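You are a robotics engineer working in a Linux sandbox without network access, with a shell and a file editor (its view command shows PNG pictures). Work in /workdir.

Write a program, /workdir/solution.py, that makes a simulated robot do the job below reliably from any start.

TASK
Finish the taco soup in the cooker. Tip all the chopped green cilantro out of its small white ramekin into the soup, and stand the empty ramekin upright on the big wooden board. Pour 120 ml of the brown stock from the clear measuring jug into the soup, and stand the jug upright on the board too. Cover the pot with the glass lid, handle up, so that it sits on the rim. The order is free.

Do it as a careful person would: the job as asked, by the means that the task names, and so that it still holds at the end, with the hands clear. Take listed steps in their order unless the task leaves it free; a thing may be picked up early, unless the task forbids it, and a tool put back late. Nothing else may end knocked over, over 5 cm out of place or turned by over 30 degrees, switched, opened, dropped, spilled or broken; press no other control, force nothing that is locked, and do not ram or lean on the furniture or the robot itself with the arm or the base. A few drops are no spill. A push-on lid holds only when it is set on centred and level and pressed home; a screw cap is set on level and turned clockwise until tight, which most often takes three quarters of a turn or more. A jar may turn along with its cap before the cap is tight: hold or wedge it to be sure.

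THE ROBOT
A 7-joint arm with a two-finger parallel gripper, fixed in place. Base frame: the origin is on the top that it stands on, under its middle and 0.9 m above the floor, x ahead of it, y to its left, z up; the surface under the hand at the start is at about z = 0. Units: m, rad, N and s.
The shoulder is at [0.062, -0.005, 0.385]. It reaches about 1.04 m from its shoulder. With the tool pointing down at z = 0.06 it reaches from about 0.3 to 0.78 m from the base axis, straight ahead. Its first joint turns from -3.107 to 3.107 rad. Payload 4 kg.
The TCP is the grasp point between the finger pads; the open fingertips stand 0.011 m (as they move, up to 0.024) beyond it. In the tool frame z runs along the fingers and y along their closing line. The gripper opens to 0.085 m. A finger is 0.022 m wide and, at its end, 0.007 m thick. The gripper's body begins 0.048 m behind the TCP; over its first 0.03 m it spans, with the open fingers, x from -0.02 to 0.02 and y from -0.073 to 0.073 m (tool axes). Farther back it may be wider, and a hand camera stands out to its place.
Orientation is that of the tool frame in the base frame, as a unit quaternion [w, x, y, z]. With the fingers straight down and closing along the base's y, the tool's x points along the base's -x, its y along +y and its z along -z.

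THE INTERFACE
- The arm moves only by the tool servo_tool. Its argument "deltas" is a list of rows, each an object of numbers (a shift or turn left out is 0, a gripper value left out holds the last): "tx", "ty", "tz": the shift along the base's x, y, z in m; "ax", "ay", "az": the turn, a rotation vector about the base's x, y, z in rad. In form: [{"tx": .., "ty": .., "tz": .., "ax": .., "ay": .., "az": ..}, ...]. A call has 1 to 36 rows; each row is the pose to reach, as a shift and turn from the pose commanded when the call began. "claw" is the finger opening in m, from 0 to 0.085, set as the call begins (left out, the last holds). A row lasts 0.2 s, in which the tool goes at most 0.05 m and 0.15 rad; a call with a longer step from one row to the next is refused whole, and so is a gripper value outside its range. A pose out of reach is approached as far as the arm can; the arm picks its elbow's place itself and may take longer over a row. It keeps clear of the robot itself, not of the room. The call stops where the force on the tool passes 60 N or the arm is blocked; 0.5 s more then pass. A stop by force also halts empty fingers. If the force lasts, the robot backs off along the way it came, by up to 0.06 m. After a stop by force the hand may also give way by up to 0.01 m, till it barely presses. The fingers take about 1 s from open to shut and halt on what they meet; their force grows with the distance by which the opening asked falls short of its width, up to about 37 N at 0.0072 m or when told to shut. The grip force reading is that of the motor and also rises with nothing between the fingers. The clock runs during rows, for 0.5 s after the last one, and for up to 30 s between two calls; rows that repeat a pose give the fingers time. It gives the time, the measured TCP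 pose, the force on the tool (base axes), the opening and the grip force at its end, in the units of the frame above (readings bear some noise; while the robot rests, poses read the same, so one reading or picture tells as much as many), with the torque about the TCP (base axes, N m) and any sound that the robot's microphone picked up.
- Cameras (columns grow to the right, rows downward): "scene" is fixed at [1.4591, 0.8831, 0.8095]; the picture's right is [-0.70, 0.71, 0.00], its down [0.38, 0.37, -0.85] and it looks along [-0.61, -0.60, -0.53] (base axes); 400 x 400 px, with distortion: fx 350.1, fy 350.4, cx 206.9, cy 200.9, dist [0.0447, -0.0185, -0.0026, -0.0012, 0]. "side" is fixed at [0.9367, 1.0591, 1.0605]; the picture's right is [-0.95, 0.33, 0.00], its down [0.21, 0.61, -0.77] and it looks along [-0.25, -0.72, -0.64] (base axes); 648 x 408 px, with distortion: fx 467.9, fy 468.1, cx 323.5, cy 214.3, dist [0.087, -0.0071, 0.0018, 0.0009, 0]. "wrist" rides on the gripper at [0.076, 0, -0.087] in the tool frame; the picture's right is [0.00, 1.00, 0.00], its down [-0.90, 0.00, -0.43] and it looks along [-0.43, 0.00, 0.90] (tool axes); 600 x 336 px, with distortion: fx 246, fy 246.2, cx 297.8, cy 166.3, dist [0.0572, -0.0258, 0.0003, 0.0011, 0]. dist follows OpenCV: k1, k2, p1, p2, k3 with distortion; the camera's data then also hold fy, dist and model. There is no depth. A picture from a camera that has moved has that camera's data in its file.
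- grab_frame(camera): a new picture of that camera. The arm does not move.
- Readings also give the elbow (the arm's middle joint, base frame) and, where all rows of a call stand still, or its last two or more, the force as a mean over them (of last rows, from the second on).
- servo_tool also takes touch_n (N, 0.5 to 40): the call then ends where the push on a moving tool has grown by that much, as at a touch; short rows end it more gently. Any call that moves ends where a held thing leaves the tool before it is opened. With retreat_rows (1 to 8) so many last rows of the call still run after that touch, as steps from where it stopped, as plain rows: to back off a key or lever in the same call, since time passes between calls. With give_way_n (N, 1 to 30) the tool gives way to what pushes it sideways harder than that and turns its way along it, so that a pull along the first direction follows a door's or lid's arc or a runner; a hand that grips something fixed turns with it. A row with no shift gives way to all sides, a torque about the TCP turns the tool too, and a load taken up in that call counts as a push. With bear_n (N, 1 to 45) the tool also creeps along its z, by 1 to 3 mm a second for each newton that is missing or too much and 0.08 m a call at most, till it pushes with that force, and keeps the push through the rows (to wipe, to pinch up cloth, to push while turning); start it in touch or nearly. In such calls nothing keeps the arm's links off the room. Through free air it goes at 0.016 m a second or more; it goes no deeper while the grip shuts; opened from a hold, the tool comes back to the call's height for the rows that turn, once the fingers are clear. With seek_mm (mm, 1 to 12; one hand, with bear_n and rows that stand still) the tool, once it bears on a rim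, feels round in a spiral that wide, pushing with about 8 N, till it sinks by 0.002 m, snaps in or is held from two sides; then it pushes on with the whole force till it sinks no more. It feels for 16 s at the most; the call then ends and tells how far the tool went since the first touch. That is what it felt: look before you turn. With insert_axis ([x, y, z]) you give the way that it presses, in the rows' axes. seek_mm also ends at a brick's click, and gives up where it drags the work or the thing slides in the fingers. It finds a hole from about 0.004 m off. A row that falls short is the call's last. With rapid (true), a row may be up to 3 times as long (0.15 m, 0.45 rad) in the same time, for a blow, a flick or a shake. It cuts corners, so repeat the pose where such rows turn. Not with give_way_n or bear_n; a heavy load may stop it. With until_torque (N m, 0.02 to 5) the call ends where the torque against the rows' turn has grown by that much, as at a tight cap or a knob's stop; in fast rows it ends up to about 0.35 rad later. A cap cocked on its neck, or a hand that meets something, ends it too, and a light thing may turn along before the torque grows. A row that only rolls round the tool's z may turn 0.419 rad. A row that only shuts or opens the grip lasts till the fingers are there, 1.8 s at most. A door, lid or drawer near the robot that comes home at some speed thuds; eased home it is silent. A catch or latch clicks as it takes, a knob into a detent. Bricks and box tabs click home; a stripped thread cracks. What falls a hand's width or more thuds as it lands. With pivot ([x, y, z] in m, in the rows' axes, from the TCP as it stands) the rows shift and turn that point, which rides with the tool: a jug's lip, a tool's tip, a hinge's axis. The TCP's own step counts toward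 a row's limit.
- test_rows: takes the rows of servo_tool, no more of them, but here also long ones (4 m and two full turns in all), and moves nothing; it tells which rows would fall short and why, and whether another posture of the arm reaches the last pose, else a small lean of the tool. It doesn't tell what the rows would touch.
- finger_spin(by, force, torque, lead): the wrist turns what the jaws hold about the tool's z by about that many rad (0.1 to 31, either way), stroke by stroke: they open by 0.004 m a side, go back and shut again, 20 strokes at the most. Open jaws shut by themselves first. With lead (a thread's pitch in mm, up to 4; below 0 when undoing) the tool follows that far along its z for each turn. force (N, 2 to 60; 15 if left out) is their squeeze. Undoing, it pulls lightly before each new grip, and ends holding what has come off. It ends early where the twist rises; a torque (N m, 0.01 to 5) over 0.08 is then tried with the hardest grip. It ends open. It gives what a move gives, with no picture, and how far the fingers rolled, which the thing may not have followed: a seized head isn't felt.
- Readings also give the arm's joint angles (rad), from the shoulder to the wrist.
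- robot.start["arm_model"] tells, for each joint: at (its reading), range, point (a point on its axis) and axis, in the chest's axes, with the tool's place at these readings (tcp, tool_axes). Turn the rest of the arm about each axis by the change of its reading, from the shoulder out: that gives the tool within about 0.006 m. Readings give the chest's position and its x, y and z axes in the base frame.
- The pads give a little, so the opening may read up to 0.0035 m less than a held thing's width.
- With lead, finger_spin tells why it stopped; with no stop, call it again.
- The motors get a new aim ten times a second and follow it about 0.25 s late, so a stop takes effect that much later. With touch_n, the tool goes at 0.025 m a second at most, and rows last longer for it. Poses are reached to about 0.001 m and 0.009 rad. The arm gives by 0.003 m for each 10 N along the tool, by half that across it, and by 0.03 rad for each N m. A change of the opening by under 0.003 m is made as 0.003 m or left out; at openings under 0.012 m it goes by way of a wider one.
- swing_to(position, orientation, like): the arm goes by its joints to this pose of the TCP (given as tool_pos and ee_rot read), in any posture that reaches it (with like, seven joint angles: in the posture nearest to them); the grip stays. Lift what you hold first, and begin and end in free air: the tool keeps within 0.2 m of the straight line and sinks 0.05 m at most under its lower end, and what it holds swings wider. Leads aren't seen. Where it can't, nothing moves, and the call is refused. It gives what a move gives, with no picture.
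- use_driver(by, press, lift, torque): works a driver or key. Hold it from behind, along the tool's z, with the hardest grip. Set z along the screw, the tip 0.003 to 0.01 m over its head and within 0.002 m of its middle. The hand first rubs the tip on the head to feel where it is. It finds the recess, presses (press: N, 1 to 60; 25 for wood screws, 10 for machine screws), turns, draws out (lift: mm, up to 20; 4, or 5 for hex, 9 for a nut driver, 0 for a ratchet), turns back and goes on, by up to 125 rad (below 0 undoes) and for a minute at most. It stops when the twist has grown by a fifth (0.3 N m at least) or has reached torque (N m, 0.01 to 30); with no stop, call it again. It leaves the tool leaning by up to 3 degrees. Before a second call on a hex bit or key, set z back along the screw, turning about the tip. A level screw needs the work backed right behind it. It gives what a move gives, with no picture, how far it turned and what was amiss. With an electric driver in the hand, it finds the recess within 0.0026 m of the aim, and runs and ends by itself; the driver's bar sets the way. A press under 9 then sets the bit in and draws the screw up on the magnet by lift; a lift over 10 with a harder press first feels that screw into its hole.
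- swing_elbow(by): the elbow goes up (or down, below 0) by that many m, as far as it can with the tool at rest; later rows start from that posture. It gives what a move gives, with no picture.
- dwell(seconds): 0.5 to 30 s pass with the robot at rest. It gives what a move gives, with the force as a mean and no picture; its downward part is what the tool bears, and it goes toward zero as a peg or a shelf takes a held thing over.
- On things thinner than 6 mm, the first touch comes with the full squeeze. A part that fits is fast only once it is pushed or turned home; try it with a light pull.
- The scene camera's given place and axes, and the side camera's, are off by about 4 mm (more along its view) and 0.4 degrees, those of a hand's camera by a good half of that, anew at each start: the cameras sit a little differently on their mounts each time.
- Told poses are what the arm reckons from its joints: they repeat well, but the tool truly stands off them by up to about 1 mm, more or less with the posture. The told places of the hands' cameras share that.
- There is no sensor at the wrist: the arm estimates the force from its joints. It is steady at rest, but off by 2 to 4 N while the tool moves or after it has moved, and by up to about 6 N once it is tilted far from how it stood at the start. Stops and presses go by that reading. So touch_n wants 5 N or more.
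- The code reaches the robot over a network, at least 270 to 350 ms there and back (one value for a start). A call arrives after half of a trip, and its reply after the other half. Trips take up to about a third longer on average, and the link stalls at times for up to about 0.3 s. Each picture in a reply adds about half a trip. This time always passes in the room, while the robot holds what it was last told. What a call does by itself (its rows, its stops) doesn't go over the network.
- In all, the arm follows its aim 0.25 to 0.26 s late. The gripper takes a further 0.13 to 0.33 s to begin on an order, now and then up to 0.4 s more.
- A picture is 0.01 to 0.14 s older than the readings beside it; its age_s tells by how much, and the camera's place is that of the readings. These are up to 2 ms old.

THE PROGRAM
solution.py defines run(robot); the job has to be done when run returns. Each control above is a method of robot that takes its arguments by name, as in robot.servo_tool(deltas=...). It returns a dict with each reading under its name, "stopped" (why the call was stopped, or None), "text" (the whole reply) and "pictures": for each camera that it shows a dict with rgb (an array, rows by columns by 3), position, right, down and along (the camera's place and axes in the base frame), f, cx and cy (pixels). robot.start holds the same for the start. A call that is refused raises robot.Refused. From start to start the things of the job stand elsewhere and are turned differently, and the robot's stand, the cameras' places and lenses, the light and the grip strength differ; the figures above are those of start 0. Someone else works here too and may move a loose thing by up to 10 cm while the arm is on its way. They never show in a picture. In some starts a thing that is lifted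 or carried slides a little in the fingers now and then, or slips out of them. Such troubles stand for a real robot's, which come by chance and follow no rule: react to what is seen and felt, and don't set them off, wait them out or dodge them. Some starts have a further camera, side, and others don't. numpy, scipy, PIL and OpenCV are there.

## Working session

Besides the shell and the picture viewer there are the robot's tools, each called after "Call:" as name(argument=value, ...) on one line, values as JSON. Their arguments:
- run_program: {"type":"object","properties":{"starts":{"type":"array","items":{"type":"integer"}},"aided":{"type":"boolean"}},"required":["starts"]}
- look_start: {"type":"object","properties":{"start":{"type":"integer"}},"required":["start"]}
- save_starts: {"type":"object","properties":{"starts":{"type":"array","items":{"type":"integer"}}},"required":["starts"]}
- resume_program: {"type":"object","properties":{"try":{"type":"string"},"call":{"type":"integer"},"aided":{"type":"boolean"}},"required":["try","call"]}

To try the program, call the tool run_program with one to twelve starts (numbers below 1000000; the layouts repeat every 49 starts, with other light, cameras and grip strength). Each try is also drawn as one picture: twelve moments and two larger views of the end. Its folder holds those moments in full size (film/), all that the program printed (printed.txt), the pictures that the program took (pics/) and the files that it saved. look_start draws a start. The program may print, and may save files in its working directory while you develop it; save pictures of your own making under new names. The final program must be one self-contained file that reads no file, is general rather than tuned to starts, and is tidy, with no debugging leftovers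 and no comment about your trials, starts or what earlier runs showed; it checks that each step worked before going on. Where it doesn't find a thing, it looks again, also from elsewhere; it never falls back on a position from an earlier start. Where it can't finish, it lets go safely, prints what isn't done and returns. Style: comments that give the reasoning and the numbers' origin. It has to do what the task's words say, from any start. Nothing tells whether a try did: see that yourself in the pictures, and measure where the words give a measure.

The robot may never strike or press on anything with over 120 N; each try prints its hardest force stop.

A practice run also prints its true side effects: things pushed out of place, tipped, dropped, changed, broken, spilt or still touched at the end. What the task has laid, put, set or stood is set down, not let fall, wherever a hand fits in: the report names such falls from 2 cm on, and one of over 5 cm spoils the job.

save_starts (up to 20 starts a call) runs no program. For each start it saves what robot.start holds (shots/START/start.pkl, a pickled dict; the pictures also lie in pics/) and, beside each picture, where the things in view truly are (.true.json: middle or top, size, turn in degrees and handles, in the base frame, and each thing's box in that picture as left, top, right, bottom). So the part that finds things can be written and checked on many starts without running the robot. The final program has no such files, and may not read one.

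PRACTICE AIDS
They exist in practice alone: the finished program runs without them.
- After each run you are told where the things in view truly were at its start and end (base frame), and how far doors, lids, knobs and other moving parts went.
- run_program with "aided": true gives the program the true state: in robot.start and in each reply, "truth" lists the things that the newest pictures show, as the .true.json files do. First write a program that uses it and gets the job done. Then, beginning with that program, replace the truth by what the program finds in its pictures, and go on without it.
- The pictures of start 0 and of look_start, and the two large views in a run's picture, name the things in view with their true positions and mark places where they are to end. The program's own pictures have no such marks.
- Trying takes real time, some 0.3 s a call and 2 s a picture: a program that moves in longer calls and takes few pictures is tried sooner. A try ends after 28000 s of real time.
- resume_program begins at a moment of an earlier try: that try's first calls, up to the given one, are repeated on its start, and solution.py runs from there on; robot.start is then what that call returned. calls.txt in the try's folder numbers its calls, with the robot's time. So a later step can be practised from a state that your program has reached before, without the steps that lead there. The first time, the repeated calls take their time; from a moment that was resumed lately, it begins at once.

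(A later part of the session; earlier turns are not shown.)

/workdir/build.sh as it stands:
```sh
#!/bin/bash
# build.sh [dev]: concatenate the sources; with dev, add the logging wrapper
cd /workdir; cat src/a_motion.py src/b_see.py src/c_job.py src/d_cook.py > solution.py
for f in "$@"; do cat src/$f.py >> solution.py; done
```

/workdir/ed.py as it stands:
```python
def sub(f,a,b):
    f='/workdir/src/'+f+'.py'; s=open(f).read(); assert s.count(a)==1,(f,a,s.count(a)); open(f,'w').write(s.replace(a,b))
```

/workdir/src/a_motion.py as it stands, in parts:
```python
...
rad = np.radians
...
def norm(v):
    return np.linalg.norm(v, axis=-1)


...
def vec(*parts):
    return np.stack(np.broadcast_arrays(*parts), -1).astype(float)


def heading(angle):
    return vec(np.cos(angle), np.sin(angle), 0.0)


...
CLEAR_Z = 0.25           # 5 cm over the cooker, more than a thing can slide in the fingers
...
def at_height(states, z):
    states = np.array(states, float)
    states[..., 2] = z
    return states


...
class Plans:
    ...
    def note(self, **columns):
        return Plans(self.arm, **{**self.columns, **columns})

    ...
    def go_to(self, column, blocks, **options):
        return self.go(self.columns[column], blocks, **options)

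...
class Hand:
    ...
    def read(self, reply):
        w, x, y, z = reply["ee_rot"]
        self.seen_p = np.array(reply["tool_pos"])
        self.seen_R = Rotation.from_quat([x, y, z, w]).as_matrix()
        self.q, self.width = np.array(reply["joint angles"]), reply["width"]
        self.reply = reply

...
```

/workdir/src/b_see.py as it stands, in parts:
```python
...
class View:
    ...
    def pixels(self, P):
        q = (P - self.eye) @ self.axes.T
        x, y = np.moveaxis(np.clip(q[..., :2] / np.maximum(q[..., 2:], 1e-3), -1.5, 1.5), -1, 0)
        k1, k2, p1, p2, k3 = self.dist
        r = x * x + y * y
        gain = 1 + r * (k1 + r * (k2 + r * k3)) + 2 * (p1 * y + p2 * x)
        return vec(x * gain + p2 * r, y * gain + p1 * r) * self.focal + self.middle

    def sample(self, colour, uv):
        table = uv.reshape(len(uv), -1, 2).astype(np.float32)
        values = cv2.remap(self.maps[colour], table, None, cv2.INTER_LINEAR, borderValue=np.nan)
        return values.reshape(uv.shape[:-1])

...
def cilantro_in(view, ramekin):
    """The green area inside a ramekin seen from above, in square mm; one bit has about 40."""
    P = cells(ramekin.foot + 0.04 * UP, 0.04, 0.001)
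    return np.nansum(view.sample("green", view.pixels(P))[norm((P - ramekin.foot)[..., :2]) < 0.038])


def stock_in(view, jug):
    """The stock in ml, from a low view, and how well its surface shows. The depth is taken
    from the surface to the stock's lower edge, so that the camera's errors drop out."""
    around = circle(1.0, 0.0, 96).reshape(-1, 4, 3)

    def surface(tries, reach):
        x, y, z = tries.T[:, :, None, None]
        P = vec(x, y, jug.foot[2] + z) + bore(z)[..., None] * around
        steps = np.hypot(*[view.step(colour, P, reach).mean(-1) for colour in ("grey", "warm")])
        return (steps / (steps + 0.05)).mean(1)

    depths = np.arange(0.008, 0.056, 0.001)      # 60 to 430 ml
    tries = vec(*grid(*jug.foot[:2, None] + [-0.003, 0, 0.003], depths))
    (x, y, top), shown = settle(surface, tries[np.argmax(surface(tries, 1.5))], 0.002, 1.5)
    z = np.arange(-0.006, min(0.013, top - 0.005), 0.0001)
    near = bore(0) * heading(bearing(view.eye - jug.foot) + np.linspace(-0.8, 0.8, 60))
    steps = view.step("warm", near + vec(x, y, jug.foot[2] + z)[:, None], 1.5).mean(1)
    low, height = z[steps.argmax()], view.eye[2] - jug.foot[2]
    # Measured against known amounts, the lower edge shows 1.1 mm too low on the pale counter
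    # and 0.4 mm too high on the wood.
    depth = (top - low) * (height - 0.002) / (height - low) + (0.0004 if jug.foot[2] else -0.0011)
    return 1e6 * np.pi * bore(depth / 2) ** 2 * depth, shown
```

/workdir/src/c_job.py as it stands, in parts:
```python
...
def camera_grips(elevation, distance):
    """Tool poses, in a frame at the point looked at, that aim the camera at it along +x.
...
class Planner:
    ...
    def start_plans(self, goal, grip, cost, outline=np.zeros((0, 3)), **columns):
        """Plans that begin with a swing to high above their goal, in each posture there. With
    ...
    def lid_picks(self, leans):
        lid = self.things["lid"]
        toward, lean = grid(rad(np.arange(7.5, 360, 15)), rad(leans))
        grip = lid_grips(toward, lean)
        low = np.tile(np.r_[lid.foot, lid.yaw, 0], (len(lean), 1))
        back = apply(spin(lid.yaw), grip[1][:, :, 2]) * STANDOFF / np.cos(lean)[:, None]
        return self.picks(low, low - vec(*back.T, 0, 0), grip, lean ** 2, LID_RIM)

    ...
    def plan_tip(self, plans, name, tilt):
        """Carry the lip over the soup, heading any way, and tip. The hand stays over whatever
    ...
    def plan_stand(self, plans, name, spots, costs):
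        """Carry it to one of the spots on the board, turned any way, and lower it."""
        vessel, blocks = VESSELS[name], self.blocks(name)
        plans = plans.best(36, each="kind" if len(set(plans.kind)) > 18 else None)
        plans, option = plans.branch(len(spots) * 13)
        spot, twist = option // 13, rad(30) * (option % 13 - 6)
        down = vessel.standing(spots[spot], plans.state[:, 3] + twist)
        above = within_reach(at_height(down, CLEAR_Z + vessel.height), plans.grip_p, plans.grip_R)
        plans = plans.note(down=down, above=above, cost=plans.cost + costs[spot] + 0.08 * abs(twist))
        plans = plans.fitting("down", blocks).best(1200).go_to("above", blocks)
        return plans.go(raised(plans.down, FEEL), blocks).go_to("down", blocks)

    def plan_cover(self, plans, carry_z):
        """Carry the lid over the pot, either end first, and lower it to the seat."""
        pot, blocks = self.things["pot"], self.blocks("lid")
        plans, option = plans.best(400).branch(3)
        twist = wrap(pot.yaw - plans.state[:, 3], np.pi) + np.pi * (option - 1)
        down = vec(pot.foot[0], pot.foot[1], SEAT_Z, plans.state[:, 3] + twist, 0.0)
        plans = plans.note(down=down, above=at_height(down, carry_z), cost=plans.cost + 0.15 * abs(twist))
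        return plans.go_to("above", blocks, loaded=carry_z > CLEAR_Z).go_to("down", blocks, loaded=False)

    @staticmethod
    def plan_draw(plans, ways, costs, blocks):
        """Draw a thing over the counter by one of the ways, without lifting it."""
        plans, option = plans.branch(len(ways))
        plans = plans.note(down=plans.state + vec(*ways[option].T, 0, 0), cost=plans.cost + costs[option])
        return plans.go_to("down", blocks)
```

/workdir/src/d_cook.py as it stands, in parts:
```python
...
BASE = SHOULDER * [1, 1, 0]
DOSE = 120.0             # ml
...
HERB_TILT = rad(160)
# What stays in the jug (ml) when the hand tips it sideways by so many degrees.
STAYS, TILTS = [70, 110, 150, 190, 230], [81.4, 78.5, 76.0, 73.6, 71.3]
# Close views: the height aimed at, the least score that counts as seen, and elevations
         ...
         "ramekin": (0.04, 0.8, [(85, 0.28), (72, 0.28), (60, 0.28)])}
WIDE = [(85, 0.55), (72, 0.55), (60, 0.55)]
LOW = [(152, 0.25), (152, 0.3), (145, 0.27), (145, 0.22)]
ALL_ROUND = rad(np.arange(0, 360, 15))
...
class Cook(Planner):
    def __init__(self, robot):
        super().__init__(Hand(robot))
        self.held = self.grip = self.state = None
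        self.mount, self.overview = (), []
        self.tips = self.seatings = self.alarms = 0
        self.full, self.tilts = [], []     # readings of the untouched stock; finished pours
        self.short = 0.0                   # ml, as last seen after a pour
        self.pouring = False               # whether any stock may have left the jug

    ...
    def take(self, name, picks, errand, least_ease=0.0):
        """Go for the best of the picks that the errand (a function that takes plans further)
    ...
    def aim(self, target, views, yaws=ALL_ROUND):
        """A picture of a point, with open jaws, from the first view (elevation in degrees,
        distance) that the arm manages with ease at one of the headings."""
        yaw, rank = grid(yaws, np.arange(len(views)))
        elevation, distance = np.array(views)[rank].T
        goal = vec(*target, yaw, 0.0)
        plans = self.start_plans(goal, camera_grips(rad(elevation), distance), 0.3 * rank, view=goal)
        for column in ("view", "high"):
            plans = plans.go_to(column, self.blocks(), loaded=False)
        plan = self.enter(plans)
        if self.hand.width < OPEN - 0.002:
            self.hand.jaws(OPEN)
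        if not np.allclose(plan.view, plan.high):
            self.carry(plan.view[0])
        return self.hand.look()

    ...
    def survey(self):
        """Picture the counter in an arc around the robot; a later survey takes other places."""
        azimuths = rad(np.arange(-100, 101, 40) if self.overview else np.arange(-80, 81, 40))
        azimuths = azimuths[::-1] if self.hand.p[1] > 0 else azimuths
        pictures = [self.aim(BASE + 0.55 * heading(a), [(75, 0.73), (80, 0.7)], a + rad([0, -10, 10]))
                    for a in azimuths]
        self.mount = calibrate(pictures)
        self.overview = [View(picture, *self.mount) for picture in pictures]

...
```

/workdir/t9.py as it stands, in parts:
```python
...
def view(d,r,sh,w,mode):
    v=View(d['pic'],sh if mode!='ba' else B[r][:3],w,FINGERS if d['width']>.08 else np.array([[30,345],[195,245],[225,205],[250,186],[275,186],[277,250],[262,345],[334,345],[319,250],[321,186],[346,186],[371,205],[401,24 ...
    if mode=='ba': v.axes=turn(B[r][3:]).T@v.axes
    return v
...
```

```bash
cd /workdir; sed -n 271,520p src/d_cook.py; cat src/dev.py
```

```text
            if shown > 0.45:
                amounts.append(amount)
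        return amounts

    def wide_views(self, middle):
        """Two views of a place, the second turned to show what the fingers hide in the first."""
        views = [self.look_at(middle, WIDE)]
        with suppress(NoWay):
            views.append(self.look_at(middle, WIDE, apart(ALL_ROUND, self.state[3], 35)))
        return views

    def shows(self, colour, views, P):
        """Where a colour shows in all the views that see a point; the survey fills the rest."""
        fresh = np.fmin.reduce([view.sample(colour, view.pixels(P)) for view in views])
        total, seen = overhead(self.overview, colour, P)
        return np.where(np.isfinite(fresh), fresh, total / np.maximum(seen, 1)) > 0.7

    def free_spots(self, name):
        """Places on bare wood with room for a vessel, and a cost for each: the less room, the
        nearer to a crumb and the farther from the middle of the arm's range, the more."""
        board, foot = self.things["board"], VESSELS[name].foot
        views = self.wide_views(board.foot)
        board = next(matches("board", self.overview + views, board.foot, 0.12), board)
        self.things["board"] = board
        P = cells(board.foot + BOARD_Z * UP, 0.38, FINE)
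        own = norm(P - self.things[name].foot) < 0.075
        bare = (self.shows("brown", views, P) | own) & (self.board().flat_gap(P) < 0.005)
        room, clean = (FINE * ndimage.distance_transform_edt(free) - foot
                       for free in (bare, self.shows("even", views, P) | own))
        for block in self.blocks(name) + [PLATE]:
            room = np.minimum(room, block.flat_gap(P) - foot - 0.02)
        P, room, clean = (a[::2, ::2][room[::2, ::2] > 0.006] for a in (P, room, clean))
        if not len(P):
            raise Trouble("no free place on the board")
        far = abs(norm(P - BASE) - 0.55)
        cost = (15 * np.maximum(0.035 - room, 0) + 0.6 * ramp(clean, 0.008, 0.0)
                + 0.5 * far + 6 * np.maximum(far - 0.28, 0))
        if name == "ramekin" and not self.over_board(self.things["jug"]):
            # Leave a good place for the jug, which is 7 mm wider and needs room for the hand.
            for_jug = np.flatnonzero(room > 0.013)[::5]
            crowding = np.maximum(0.135 - cdist(P, P[for_jug]), 0)
            cost += np.min(cost[for_jug] + 45 * crowding, 1, initial=9.0)
        left, keep = np.argsort(cost), []
        while len(left) and len(keep) < 30:
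            keep.append(left[0])
            left = left[norm(P[left] - P[left[0]]) > 0.025]
        return P[keep], cost[keep] - cost.min()

    def free_ways(self, name, outline):
        """Ways to draw a thing with this outline to within 0.7 m of the shoulder, and a cost for
        each: the nearer it passes to loose things or to the counter's edge, the more."""
        foot = self.things[name].foot
        reach, swerve = grid([0.6, 0.64, 0.68], rad(np.arange(-15, 16, 1.5)))
        ways = BASE + reach[:, None] * heading(bearing(foot - BASE) + swerve) - foot
        middle = foot + ways.mean(0)
        P = cells(middle, 0.38, FINE)
        labels, _ = ndimage.label(~self.shows("pale", self.wide_views(middle), P))
        vast = np.bincount(labels.ravel())[labels] * FINE ** 2 > 0.03     # the floor, the board
        loose = P[(labels > 0) & ~vast & (outline.flat_gap(P) > 0.006)][::3]
        passing = [outline.flat_gap(loose - steps[:, None]).min(initial=1.0)
                   for steps in lerp(0 * ways, ways, 10)]
        inland = cdist(foot + ways, P[(labels > 0) & vast][::9]).min(1, initial=1.0)
        costs = (60 * np.clip(0.02 - np.array(passing), 0, 0.04)
                 + 30 * np.maximum(0.11 - inland, 0) + norm(ways))
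        best = np.argsort(costs)[:8]
        return ways[best], costs[best]

    # .................................................................. errands

    def far_out(self, name):
        """Whether a thing could be drawn nearer, which is better than a cramped plan."""
        foot = self.things[name].foot
        return name != "ramekin" and foot[2] == 0 and norm(foot - BASE) > 0.7

    def draw_nearer(self, name, picks, outline, hover):
        """Draw a thing that is too far out for a sound grip toward the robot, hovering just over
        the counter as far as the shoulder bears it."""
        if not self.far_out(name):
            raise Trouble(f"the arm finds no way to carry the {name}")
        foot, yaw = self.things[name]
        ways, blocks = self.free_ways(name, outline), self.blocks(name) + [self.board()]
        plan = self.take(name, picks(), lambda plans: self.plan_draw(plans, *ways, blocks))
        low, down = plan.low[0], plan.down[0]
        self.carry(raised(low + 0.15 * (down - low), hover), raised(down, hover), speed=0.015)
        self.carry(raised(down, -0.004), touch_n=8)
        self.let_go()
        self.things[name] = Thing(foot + (down - low)[:3], yaw)

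    def tip_and_stand(self, name, picks, spots, tilt, tip):
        """Take a vessel, tip it over the soup (unless the tilt is 0), and stand it on the board."""
        vessel = VESSELS[name]

        def errand(plans):
            plans = self.plan_lift(plans, name, CLEAR_Z + vessel.height)
            return self.plan_stand(self.plan_tip(plans, name, tilt) if tilt else plans, name, *spots)

        plan = self.take(name, picks, errand, 0.3 * self.far_out(name))
        self.lift_off(plan)
        way = [plan.passing[0], plan.up[0]]
        if tilt:
            self.carry(*way, plan.over[0])
            self.check_pot()
            trail, states = list(self.hand.trail), vessel.tipping(plan.over[0], tilt)
            tip(states)
            self.carry(*states[-2::-1], plan.over[0])
            self.hand.trail, way = trail, []
        self.set_down(plan, *way, plan.above[0])
        yaw = self.things[name].yaw + plan.down[0, 3] - plan.low[0, 3]
        self.things[name] = Thing(vessel.foot_of(plan.down[0]), yaw)

    def shake_out(self, states):
        self.carry(*states, spin_speed=0.1)
        jolt = states[-1] + [0, 0, 0.02, 0, -0.1]
        self.carry(jolt, states[-1], jolt, states[-1], speed=0.048, spin_speed=0.145)
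        self.tips += 1

    def pour(self, states):
        """Briskly up to where the stock nears the lip, then slowly, and wait for it to stop."""
        self.carry(*states[:-1], spin_speed=0.1)
        self.pouring = True
        self.carry(states[-1], spin_speed=0.018)
        self.hand.wait(6.0)
        self.tilts.append(states[-1][4])

    def next_tilt(self, amounts):
        """The tilt for the next pour, given the stock that shows now; 0 for none."""
        if not self.pouring:
            self.full += amounts
        if not self.full:
            return 0.0
        if not self.tilts:
            return rad(np.interp(np.median(self.full) - DOSE, STAYS, TILTS))
        if not amounts:     # the tilt alone doses to about 6 ml, which is as good as a reading
            return 0.0
        self.short = DOSE - np.median(self.full) + np.median(amounts)
        if self.short < 12 or len(self.tilts) > 3:
            return 0.0
        # The same tilt again gives 6 ml more, and each further degree 16 ml. A lot is missing
        # only if the jug has shifted in the fingers, which a new grip mends by itself.
        return self.tilts[-1] + rad(np.interp(self.short, [12, 22, 40, 50], [0, 0.6, 0.6, 0]))

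    def move_lid(self):
        carry_z = SEAT_Z + 0.025 if on_pot(self.things["lid"]) else LID_CARRY_Z

        def errand(plans):
            return self.plan_cover(self.plan_lift(plans, "lid", carry_z), carry_z)

        far = self.far_out("lid")
        plan = self.take("lid", self.lid_picks([1, 10, 20] + [28, 36] * (not far)), errand, 0.3 * far)
        self.lift_off(plan)
        self.set_down(plan, plan.passing[0], plan.up[0], plan.above[0])
        self.things["lid"] = Thing(plan.down[0, :3], plan.down[0, 3])
        self.seatings += 1

    # .................................................................... steps
    # Each one looks first, gives True if it sees its work done, and otherwise acts.

    def find_things(self):
        self.survey()
        for name in ("pot", "board", "ramekin", "jug", "lid"):
            found = self.likely(name)
            if not found:
                raise Trouble(f"the {name} is nowhere to be seen")
            self.things[name] = found[0]
        for name in ("lid", "jug"):
            self.study(name)
        return True

    def add_cilantro(self):
        # A full ramekin shows 3700 square mm. Single bits cling to it however it is shaken, so
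        # it is tipped again for three of them or more, and after that only for seven.
        left = cilantro_in(self.study("ramekin"), self.things["ramekin"])
        empty = left < (100 if self.tips < 2 else 260)
        if empty and self.over_board(self.things["ramekin"]):
            return True
        self.study("pot")
        spots = self.free_spots("ramekin")
        picks = self.vessel_picks("ramekin", np.arange(0, 360, 30), either_way(90, 120, 150),
                                  [45, 52, 60])
        self.tip_and_stand("ramekin", picks, spots, 0 if empty else HERB_TILT, self.shake_out)
        return False

    def add_stock(self):
        self.study("jug")
        tilt, jug = self.next_tilt(self.measure()), self.things["jug"]
        if not tilt and self.over_board(jug):
            if not self.tilts:
                raise Trouble("the stock's level does not show")
            return True
        self.study("pot")
        spots = self.free_spots("jug")
        try:
            # The pinch is opposite the lip, so that the pads take the load square on.
            picks = self.vessel_picks("jug", either_way(50, 70, 90, 110, 130), [180],
                                      [1, 12, 22, 30])
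            self.tip_and_stand("jug", picks, spots, tilt, self.pour)
        except NoWay:
            arounds, leans = either_way(55, 75, 95, 115, 135), [1, 15, 30, 42, 52]
            self.draw_nearer("jug", lambda: self.vessel_picks("jug", [0], arounds, leans),
                             post(jug.foot, 0.06, 0.0), 0.002)
        return False

    def cover_pot(self):
        if not on_pot(self.things["lid"]):
            self.pinpoint_pot()
        view = self.study("lid")
        lid = self.things["lid"]
        if on_pot(lid):
            pot, shown = search("pot", view, self.things["pot"])
            if shown < CLOSE["pot"][1]:
                raise Trouble("the pot's rim does not show around the lid")
            self.things["pot"] = pot
            if norm((lid.foot - pot.foot)[:2]) < (0.003 if self.seatings < 3 else 0.005):
                return True
        try:
            self.move_lid()
        except NoWay:
            self.draw_nearer("lid", lambda: self.lid_picks([20, 32, 44, 54]),
                             Block(*lid, LID[:2], 0.09, None), 0.012)
        return False

    def achieve(self, step):
        """Repeat a step until it sees its work done, recovering from each trouble."""
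        for _ in range(ROUNDS):
            try:
                if step():
                    return True
            except (Trouble, self.hand.robot.Refused) as trouble:
                print(f"{step.__name__}: {trouble}")
                self.recover()
        return False


def run(robot):
    cook = Cook(robot)
    undone = {cook.add_cilantro: "the cilantro tipped in and its ramekin stood on the board",
              cook.add_stock: f"{DOSE:.0f} ml of stock poured in and the jug stood on the board",
              cook.cover_pot: "the lid seated on the pot"}
    try:
        if cook.achieve(cook.find_things):
            for step in list(undone):
                if cook.achieve(step):
                    del undone[step]
        cook.rise()
    except (Trouble, robot.Refused) as trouble:
        print(f"Giving up: {trouble}")
    for what in undone.values():
        print(f"Not done: {what}")

import pickle,time,json
np.set_printoptions(precision=3,suppress=True,linewidth=170)
NAMES={'pot':'cooker pot','jug':'measuring jug','ramekin':'cilantro ramekin','lid':'glass lid','board':'wooden board'}
def from_truth(name,t):
    a=rad(t['yaw']); c=np.array([*t['centre'][:2],t['foot_top_z'][0]])
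    if name=='jug': return Thing(c-0.0155*heading(a),a+np.pi)
    if name in('pot','board'): c[2]=0
    if name=='lid' and c[2]>0.15: c[2]=SEAT_Z
    return Thing(c,a)
def log(*a):
    with open('log.txt','a') as f: print(*a,file=f)
class Spy:
    def __init__(s,robot,cook): s.r=robot; s.c=cook; s.start=robot.start; s.Refused=robot.Refused; s.T={t['name']:t for t in robot.start.get('truth',[])}; s.meta=[]; s.tag='survey'; s.rel0=None; s.fake=hasattr(type(robot),'fake')
    def see(s,g):
        for t in g.get('truth',[]) or []: s.T[t['name']]=t
    def grab_frame(s,camera):
        g=s.r.grab_frame(camera=camera); s.see(g); h=s.c.hand
        if not s.fake:
            s.meta.append(dict(tag=s.tag,truth={n:s.T.get(k) for n,k in NAMES.items()},things={n:tuple(t) for n,t in s.c.things.items()},p=h.seen_p,R=h.seen_R,width=h.width,time=h.reply['time'],cam=g['pictures']['wrist']['position'],state=s.c.state,grip=s.c.grip))
            pickle.dump(s.meta,open('meta.pkl','wb'))
        return g
    def swing_to(s,**k):
        try: return s.r.swing_to(**k)
        except s.Refused as e: log('   refused',str(e)[:60],np.round(s.c.hand.q,2),np.round(k['like'],2)); raise
    def dwell(s,**k): return s.note(s.r.dwell(**k))
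    def servo_tool(s,**k): return s.note(s.r.servo_tool(**k))
    def note(s,g):
        if s.fake: return g
        s.see(g); n=s.c.held
        if g['stopped'] or g.get('sound'): log('   stop',(g['stopped'] or '')[:70],g.get('sound'),g['time'],g['tool_pos'])
        if n and s.T:
            t=s.T[NAMES[n]]; w,x,y,z=g['ee_rot']; R=Rotation.from_quat([x,y,z,w]).as_matrix()@s.c.grip[1].T
            rel=(np.array(t['centre'])-g['tool_pos'])@R*1000
            if s.rel0 is None: s.rel0=rel
            log('   t%5.1f w%.4f'%(g['time'],g['width']),np.round(rel-s.rel0),'tilt',t['tilt'],'hand %.1f'%np.degrees(np.arccos(min(R[2,2],1))),'z',t['foot_top_z'],'F',g['wrist_force'])
        elif n: log('   t%5.1f w%.4f'%(g['time'],g['width']),'p',g['tool_pos'],'F',g['wrist_force'])
        else: s.rel0=None
        return g
Plain=Cook
class Cook(Plain):
    def __init__(s,robot): s.spy=Spy(robot,s); super().__init__(s.spy)
    def err(s,n,t):
        if not s.spy.T or s.spy.fake: return ''
        T=from_truth(n,s.spy.T[NAMES[n]]); return 'err %s %.0f'%(np.round((t.foot-T.foot)*1000,1),np.degrees(wrap(t.yaw-T.yaw,np.pi*(2 if n=='jug' else 1))))
    def survey(s): s.spy.tag='survey'; super().survey(); log('survey',s.mount)
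    def likely(s,n): r=super().likely(n); s.spy.fake or log('likely',n,[t.foot for t in r],s.err(n,r[0]) if r else ''); return r
    def study(s,n):
        s.spy.tag=n; v=super().study(n); s.spy.fake or log('study',n,s.things[n].foot,'%.0f'%np.degrees(s.things[n].yaw),s.err(n,s.things[n]),'t',s.hand.reply['time']); return v
    def pinpoint_pot(s): super().pinpoint_pot(); s.spy.fake or log('pinpoint',s.err('pot',s.things['pot']))
    def last_look(s,n):
        s.spy.tag='last '+n; d=super().last_look(n); log('grip',n,'lean %.0f'%np.degrees(np.arccos(-s.grip[1][2,2])),'around %.0f'%np.degrees(bearing(s.grip[0]+[VESSELS[n].wall if n!='lid' else 0,0,0])),'lip %.0f'%np.degrees(wrap(s.state[3]-s.things[n].yaw)),*([] if s.spy.fake else ['shift',d[:2]*1000,s.err(n,Thing(s.things[n].foot+d[:3],s.things[n].yaw))])); return d
    def check_pot(s): s.spy.tag='over '+s.held; super().check_pot()
    def measure(s): s.spy.tag='level'; r=super().measure(); s.spy.fake or log('MEASURE',np.round(r)); return r
    def free_spots(s,n): s.spy.tag='board'; r=super().free_spots(n); s.spy.fake or log('board',s.err('board',s.things['board']),len(r[0])); return r
    def draw_nearer(s,n,*a): s.spy.tag='way'; log('DRAW',n); return super().draw_nearer(n,*a)
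    def pour(s,states):
        log('POUR %.1f'%np.degrees(states[-1][4])); super().pour(states); s.spy.tag='tipped jug'; s.hand.look()
    def shake_out(s,states):
        super().shake_out(states); s.spy.tag='tipped ramekin'; s.hand.look()
    def set_down(s,plan,*way):
        log('down',s.held,plan.down[0,:3],'r %.2f'%norm(plan.down[0,:2]),'ease %.2f'%plan.ease[0])
        super().set_down(plan,*way)
    def recover(s): log('TROUBLE',repr(__import__('sys').exc_info()[1]),[x.name for x in __import__('traceback').extract_tb(__import__('sys').exc_info()[2])],s.hand.reply['time']); super().recover()
def spied(f,show):
    def g(*a): r=f(*a); log('  ',f.__name__,show(a,r)); return r
    return g
search=spied(search,lambda a,r:'%s %.2f moved %.0f'%(a[0],r[1],1000*norm(r[0].foot-a[2].foot))+' %s'%r[0].foot)
recognise0=recognise
def recognise(n,v,t):
    r=recognise0(n,v,t)
    if __import__('sys')._getframe(1).f_code.co_name=='check_pot': log('   check_pot %.2f %.0f'%(r[1],1000*norm(r[0].foot-t.foot)))
    return r
cilantro_in=spied(cilantro_in,lambda a,r:'%.0f'%r)
```

```bash
cd /workdir; cat ed.py; awk 'length>100{print FILENAME":"FNR": "length}' src/a_motion.py src/b_see.py src/c_job.py src/d_cook.py; python3 -m pyflakes --version 2>&1 | head -1; python3 -m pycodestyle --version 2>&1 | head -1; cat fs.sh
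```

```text
def sub(f,a,b):
    f='/workdir/src/'+f+'.py'; s=open(f).read(); assert s.count(a)==1,(f,a,s.count(a)); open(f,'w').write(s.replace(a,b))
src/b_see.py:326: 101
src/c_job.py:208: 101
src/c_job.py:218: 106
src/c_job.py:219: 105
src/c_job.py:225: 106
src/d_cook.py:158: 101
src/d_cook.py:175: 102
src/d_cook.py:365: 101
src/d_cook.py:419: 102
python3.13: No module named pyflakes
python3.13: No module named pycodestyle
#!/bin/bash
./ff.sh "$@" | sed -E 's/grip (ram|jug|lid) lean ([0-9]+) around (-?[0-9]+) lip (-?[0-9]+)/\1 \2\/\3/g; s/down [a-z]+ \[[^]]*\] r ([0-9.]+) ease/r\1 e/g; s/POUR [0-9.]+\|//; s/ calls.*//; s/ robot [0-9]+//' | cut -c1-420
```

```bash
cd /workdir; cp -r src src_ctx7_before; python3 - <<'EOF'
from ed import sub
s=open('src/a_motion.py').read()
doc='''"""Finish the taco soup: tip in the cilantro, pour in 120 ml of stock, and cover the pot.

Everything is found with the wrist camera, first in a survey of the counter and then in close
views. The ramekin and the jug are too wide for the jaws, so they are pinched by the rim; the
lid is taken by its bar. Each errand is planned whole on a model of the arm before anything is
lifted. The stock is dosed by the jug's tilt, from the level seen beforehand, and the level is
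read again afterward. Each step is repeated until a fresh picture shows that it is done.

Units are m, rad and N in the base frame, unless a comment says otherwise.
"""
'''
open('src/a_motion.py','w').write(doc+s)
sub('b_see','''    return np.nansum(view.sample("green", view.pixels(P))[norm((P - ramekin.foot)[..., :2]) < 0.038])
''','''    inside = norm((P - ramekin.foot)[..., :2]) < 0.038
    return np.nansum(view.sample("green", view.pixels(P))[inside])
''')
sub('c_job','''        plans = plans.note(down=down, above=above, cost=plans.cost + costs[spot] + 0.08 * abs(twist))
''','''        plans = plans.note(down=down, above=above,
                           cost=plans.cost + costs[spot] + 0.08 * abs(twist))
''')
sub('c_job','''        plans = plans.note(down=down, above=at_height(down, carry_z), cost=plans.cost + 0.15 * abs(twist))
        return plans.go_to("above", blocks, loaded=carry_z > CLEAR_Z).go_to("down", blocks, loaded=False)
''','''        plans = plans.note(down=down, above=at_height(down, carry_z),
                           cost=plans.cost + 0.15 * abs(twist))
        plans = plans.go_to("above", blocks, loaded=carry_z > CLEAR_Z)
        return plans.go_to("down", blocks, loaded=False)
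''')
sub('c_job','''        plans = plans.note(down=plans.state + vec(*ways[option].T, 0, 0), cost=plans.cost + costs[option])
        return plans.go_to("down", blocks)
''','''        down = plans.state + vec(*ways[option].T, 0, 0)
        return plans.note(down=down, cost=plans.cost + costs[option]).go_to("down", blocks)
''')
sub('d_cook','''        plans = self.start_plans(goal, camera_grips(rad(elevation), distance), 0.3 * rank, view=goal)
''','''        grips = camera_grips(rad(elevation), distance)
        plans = self.start_plans(goal, grips, 0.3 * rank, view=goal)
''')
sub('d_cook','''        pictures = [self.aim(BASE + 0.55 * heading(a), [(75, 0.73), (80, 0.7)], a + rad([0, -10, 10]))
                    for a in azimuths]
''','''        pictures = [self.aim(BASE + 0.55 * heading(a), SURVEY, a + rad([0, -10, 10]))
                    for a in azimuths]
''')
sub('d_cook','''WIDE = [(85, 0.55), (72, 0.55), (60, 0.55)]
''','''SURVEY = [(75, 0.73), (80, 0.7)]
WIDE = [(85, 0.55), (72, 0.55), (60, 0.55)]
''')
sub('d_cook','''            return self.plan_stand(self.plan_tip(plans, name, tilt) if tilt else plans, name, *spots)
''','''            plans = self.plan_tip(plans, name, tilt) if tilt else plans
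            return self.plan_stand(plans, name, *spots)
''')
sub('d_cook','''        plan = self.take("lid", self.lid_picks([1, 10, 20] + [28, 36] * (not far)), errand, 0.3 * far)
''','''        picks = self.lid_picks([1, 10, 20] if far else [1, 10, 20, 28, 36])
        plan = self.take("lid", picks, errand, 0.3 * far)
''')
sub('d_cook','''    for what in undone.values():
        print(f"Not done: {what}")
''','''    for what in undone.values():
        print(f"Not done: {what}")
    if abs(cook.short) > 20:      # three times what a reading is off by
        print(f"Not done as asked: about {DOSE - cook.short:.0f} ml of stock went in")
''')
EOF
awk 'length>100{print FILENAME":"FNR": "length}' src/a_motion.py src/b_see.py src/c_job.py src/d_cook.py
./build.sh; python3 - <<'EOF'
import ast,re,collections
src=open('/workdir/solution.py').read()
t=ast.parse(src)
defs=set()
for n in ast.walk(t):
    if isinstance(n,(ast.FunctionDef,ast.ClassDef)): defs.add(n.name)
    if isinstance(n,ast.Name) and isinstance(n.ctx,ast.Store): defs.add(n.id)
    if isinstance(n,ast.Attribute) and isinstance(n.ctx,ast.Store): defs.add(n.attr)
    if isinstance(n,ast.alias): defs.add(n.asname or n.name)
    if isinstance(n,ast.arg): defs.add(n.arg)
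loads=collections.Counter()
for n in ast.walk(t):
    if isinstance(n,ast.Name) and isinstance(n.ctx,ast.Load): loads[n.id]+=1
    if isinstance(n,ast.Attribute) and isinstance(n.ctx,ast.Load): loads[n.attr]+=1
print([d for d in defs if not loads[d]])
# per-function unused locals
for f in ast.walk(t):
    if isinstance(f,ast.FunctionDef):
        st={n.id for n in ast.walk(f) if isinstance(n,ast.Name) and isinstance(n.ctx,ast.Store)}|{a.arg for a in f.args.args}
        ld={n.id for n in ast.walk(f) if isinstance(n,ast.Name) and isinstance(n.ctx,ast.Load)}
        u=st-ld-{'_','self'}
        if u: print(f.name,u)
EOF
grep -n -i -E "trial|start [0-9]|run [0-9]|layout|debug|earlier" solution.py; wc -l solution.py
```

```text
['_', '__getattr__', 'run', '__len__']
1548 solution.py
```

```bash
cd /workdir; python3 - <<'EOF'
from ed import sub
sub('d_cook','''        self.short = 0.0                   # ml, as last seen after a pour
''','''        self.poured = None                 # ml, if the level has been read since the last pour
''')
sub('d_cook','''        self.pouring = True
''','''        self.pouring, self.poured = True, None
''')
sub('d_cook','''        self.short = DOSE - np.median(self.full) + np.median(amounts)
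        if self.short < 12 or len(self.tilts) > 3:
''','''        self.poured = np.median(self.full) - np.median(amounts)
        short = DOSE - self.poured
        if short < 12 or len(self.tilts) > 3:
''')
sub('d_cook','''rad(np.interp(self.short, [12''','''rad(np.interp(short, [12''')
sub('d_cook','''    if abs(cook.short) > 20:      # three times what a reading is off by
        print(f"Not done as asked: about {DOSE - cook.short:.0f} ml of stock went in")
''','''    if cook.poured is not None:      # 20 ml is three times what a reading is off by
        verdict = "Poured" if abs(cook.poured - DOSE) < 20 else "Not done as asked, having poured"
        print(f"{verdict} about {cook.poured:.0f} ml of stock, by the level in the jug")
''')
sub('d_cook','''        # A full ramekin shows 3700 square mm. Single bits cling to it however it is shaken, so
        # it is tipped again for three of them or more, and after that only for seven.
''','''        # A full ramekin shows 3700 square mm. Single bits may cling to its floor for good, so
        # it is tipped again for three of them or more, and after that only for seven.
''')
sub('b_see','''    # Measured against known amounts, the lower edge shows 1.1 mm too low on the pale counter
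    # and 0.4 mm too high on the wood.
''','''    # Calibrated on known amounts: the lower edge shows 1.1 mm too low on the pale counter and
    # 0.4 mm too high on the wood.
''')
sub('d_cook','''# What stays in the jug (ml) when the hand tips it sideways by so many degrees.
''','''# The jug's calibration: what stays in it (ml) when it is tipped sideways by so many degrees.
''')
EOF
awk 'length>100{print FILENAME":"FNR": "length}' src/a_motion.py src/b_see.py src/c_job.py src/d_cook.py
cat ff.sh; timeout 500 ./fs.sh 0 9 32 41; ./build.sh; python3 -c "import ast;ast.parse(open('solution.py').read())"; tail -22 solution.py
```

```text
#!/bin/bash
# ff.sh starts... : offline planner test on two cores
cd /workdir; a=(); b=(); i=0
for s in "$@"; do if (( i++ % 2 )); then b+=($s); else a+=($s); fi; done
OMP_NUM_THREADS=1 python3 fake.py ${a[@]} > /tmp/f1.txt 2>&1 & OMP_NUM_THREADS=1 python3 fake.py ${b[@]} > /tmp/f2.txt 2>&1; wait
cat /tmp/f1.txt /tmp/f2.txt | tr '\n' '|' | sed "s/|==/\n==/g; s/no clear way within the arm's reach/NOWAY/g; s/ramekin/ram/g; s/  */ /g" | sort -k2 -n
== 0|FAIL KeyError('from_truth') [('run', 1538), ('achieve', 1524), ('find_things', 1459), ('likely', 1213), ('<lambda>', 48)]|Traceback (most recent call last):| File "/workdir/fake.py", line 61, in <module>| print(open('log.txt').read().strip().split('\n',1)[1])| ~~~~~~~~~~~~~~~~~~~~~~~~~~~~~~~~~~~~~~~~~~~~^^^|IndexError: list index out of range
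== 9|FAIL KeyError('from_truth') [('run', 1538), ('achieve', 1524), ('find_things', 1459), ('likely', 1213), ('<lambda>', 48)]|Traceback (most recent call last):| File "/workdir/fake.py", line 61, in <module>| print(open('log.txt').read().strip().split('\n',1)[1])| ~~~~~~~~~~~~~~~~~~~~~~~~~~~~~~~~~~~~~~~~~~~~^^^|IndexError: list index out of range|
                self.recover()
        return False


def run(robot):
    cook = Cook(robot)
    undone = {cook.add_cilantro: "the cilantro tipped in and its ramekin stood on the board",
              cook.add_stock: f"{DOSE:.0f} ml of stock poured in and the jug stood on the board",
              cook.cover_pot: "the lid seated on the pot"}
    try:
        if cook.achieve(cook.find_things):
            for step in list(undone):
                if cook.achieve(step):
                    del undone[step]
        cook.rise()
    except (Trouble, robot.Refused) as trouble:
        print(f"Giving up: {trouble}")
    for what in undone.values():
        print(f"Not done: {what}")
    if cook.poured is not None:      # 20 ml is three times what a reading is off by
        verdict = "Poured" if abs(cook.poured - DOSE) < 20 else "Not done as asked, having poured"
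        print(f"{verdict} about {cook.poured:.0f} ml of stock, by the level in the jug")
```

```bash
cd /workdir; ./build.sh dev; timeout 500 ./fs.sh 0 9 32 41; ./build.sh; python3 -c "import ast;ast.parse(open('solution.py').read())"; grep -c Spy solution.py; cp solution.py runs/sol_019_clean.py
```

```text
== 0|Poured about 120 ml of stock, by the level in the jug|ram 45/126|r0.93 e 1.00|DRAW jug|jug 42/-131|jug 30/-178|r0.90 e 0.67|lid 1/-158|r0.57 e 0.92| cpu 14.6 worst 0.36
== 9|Poured about 120 ml of stock, by the level in the jug|ram 45/156|r0.54 e 0.36|jug 22/178|r0.57 e 1.00|DRAW lid|lid 32/23|lid 20/22|r0.78 e 1.00| cpu 11.0 worst 0.25
== 32|Poured about 120 ml of stock, by the level in the jug|ram 60/-159|r0.56 e 0.94|jug 30/178|r0.56 e 0.64|DRAW lid|lid 44/98|lid 36/22|r0.86 e 0.72| cpu 12.3 worst 0.14
== 41|Poured about 120 ml of stock, by the level in the jug|ram 45/126|r0.92 e 0.57|DRAW jug|jug 42/-131|jug 30/-178|r0.90 e 0.70|lid 10/98|r0.57 e 0.93| cpu 12.3 worst 0.27
0
```

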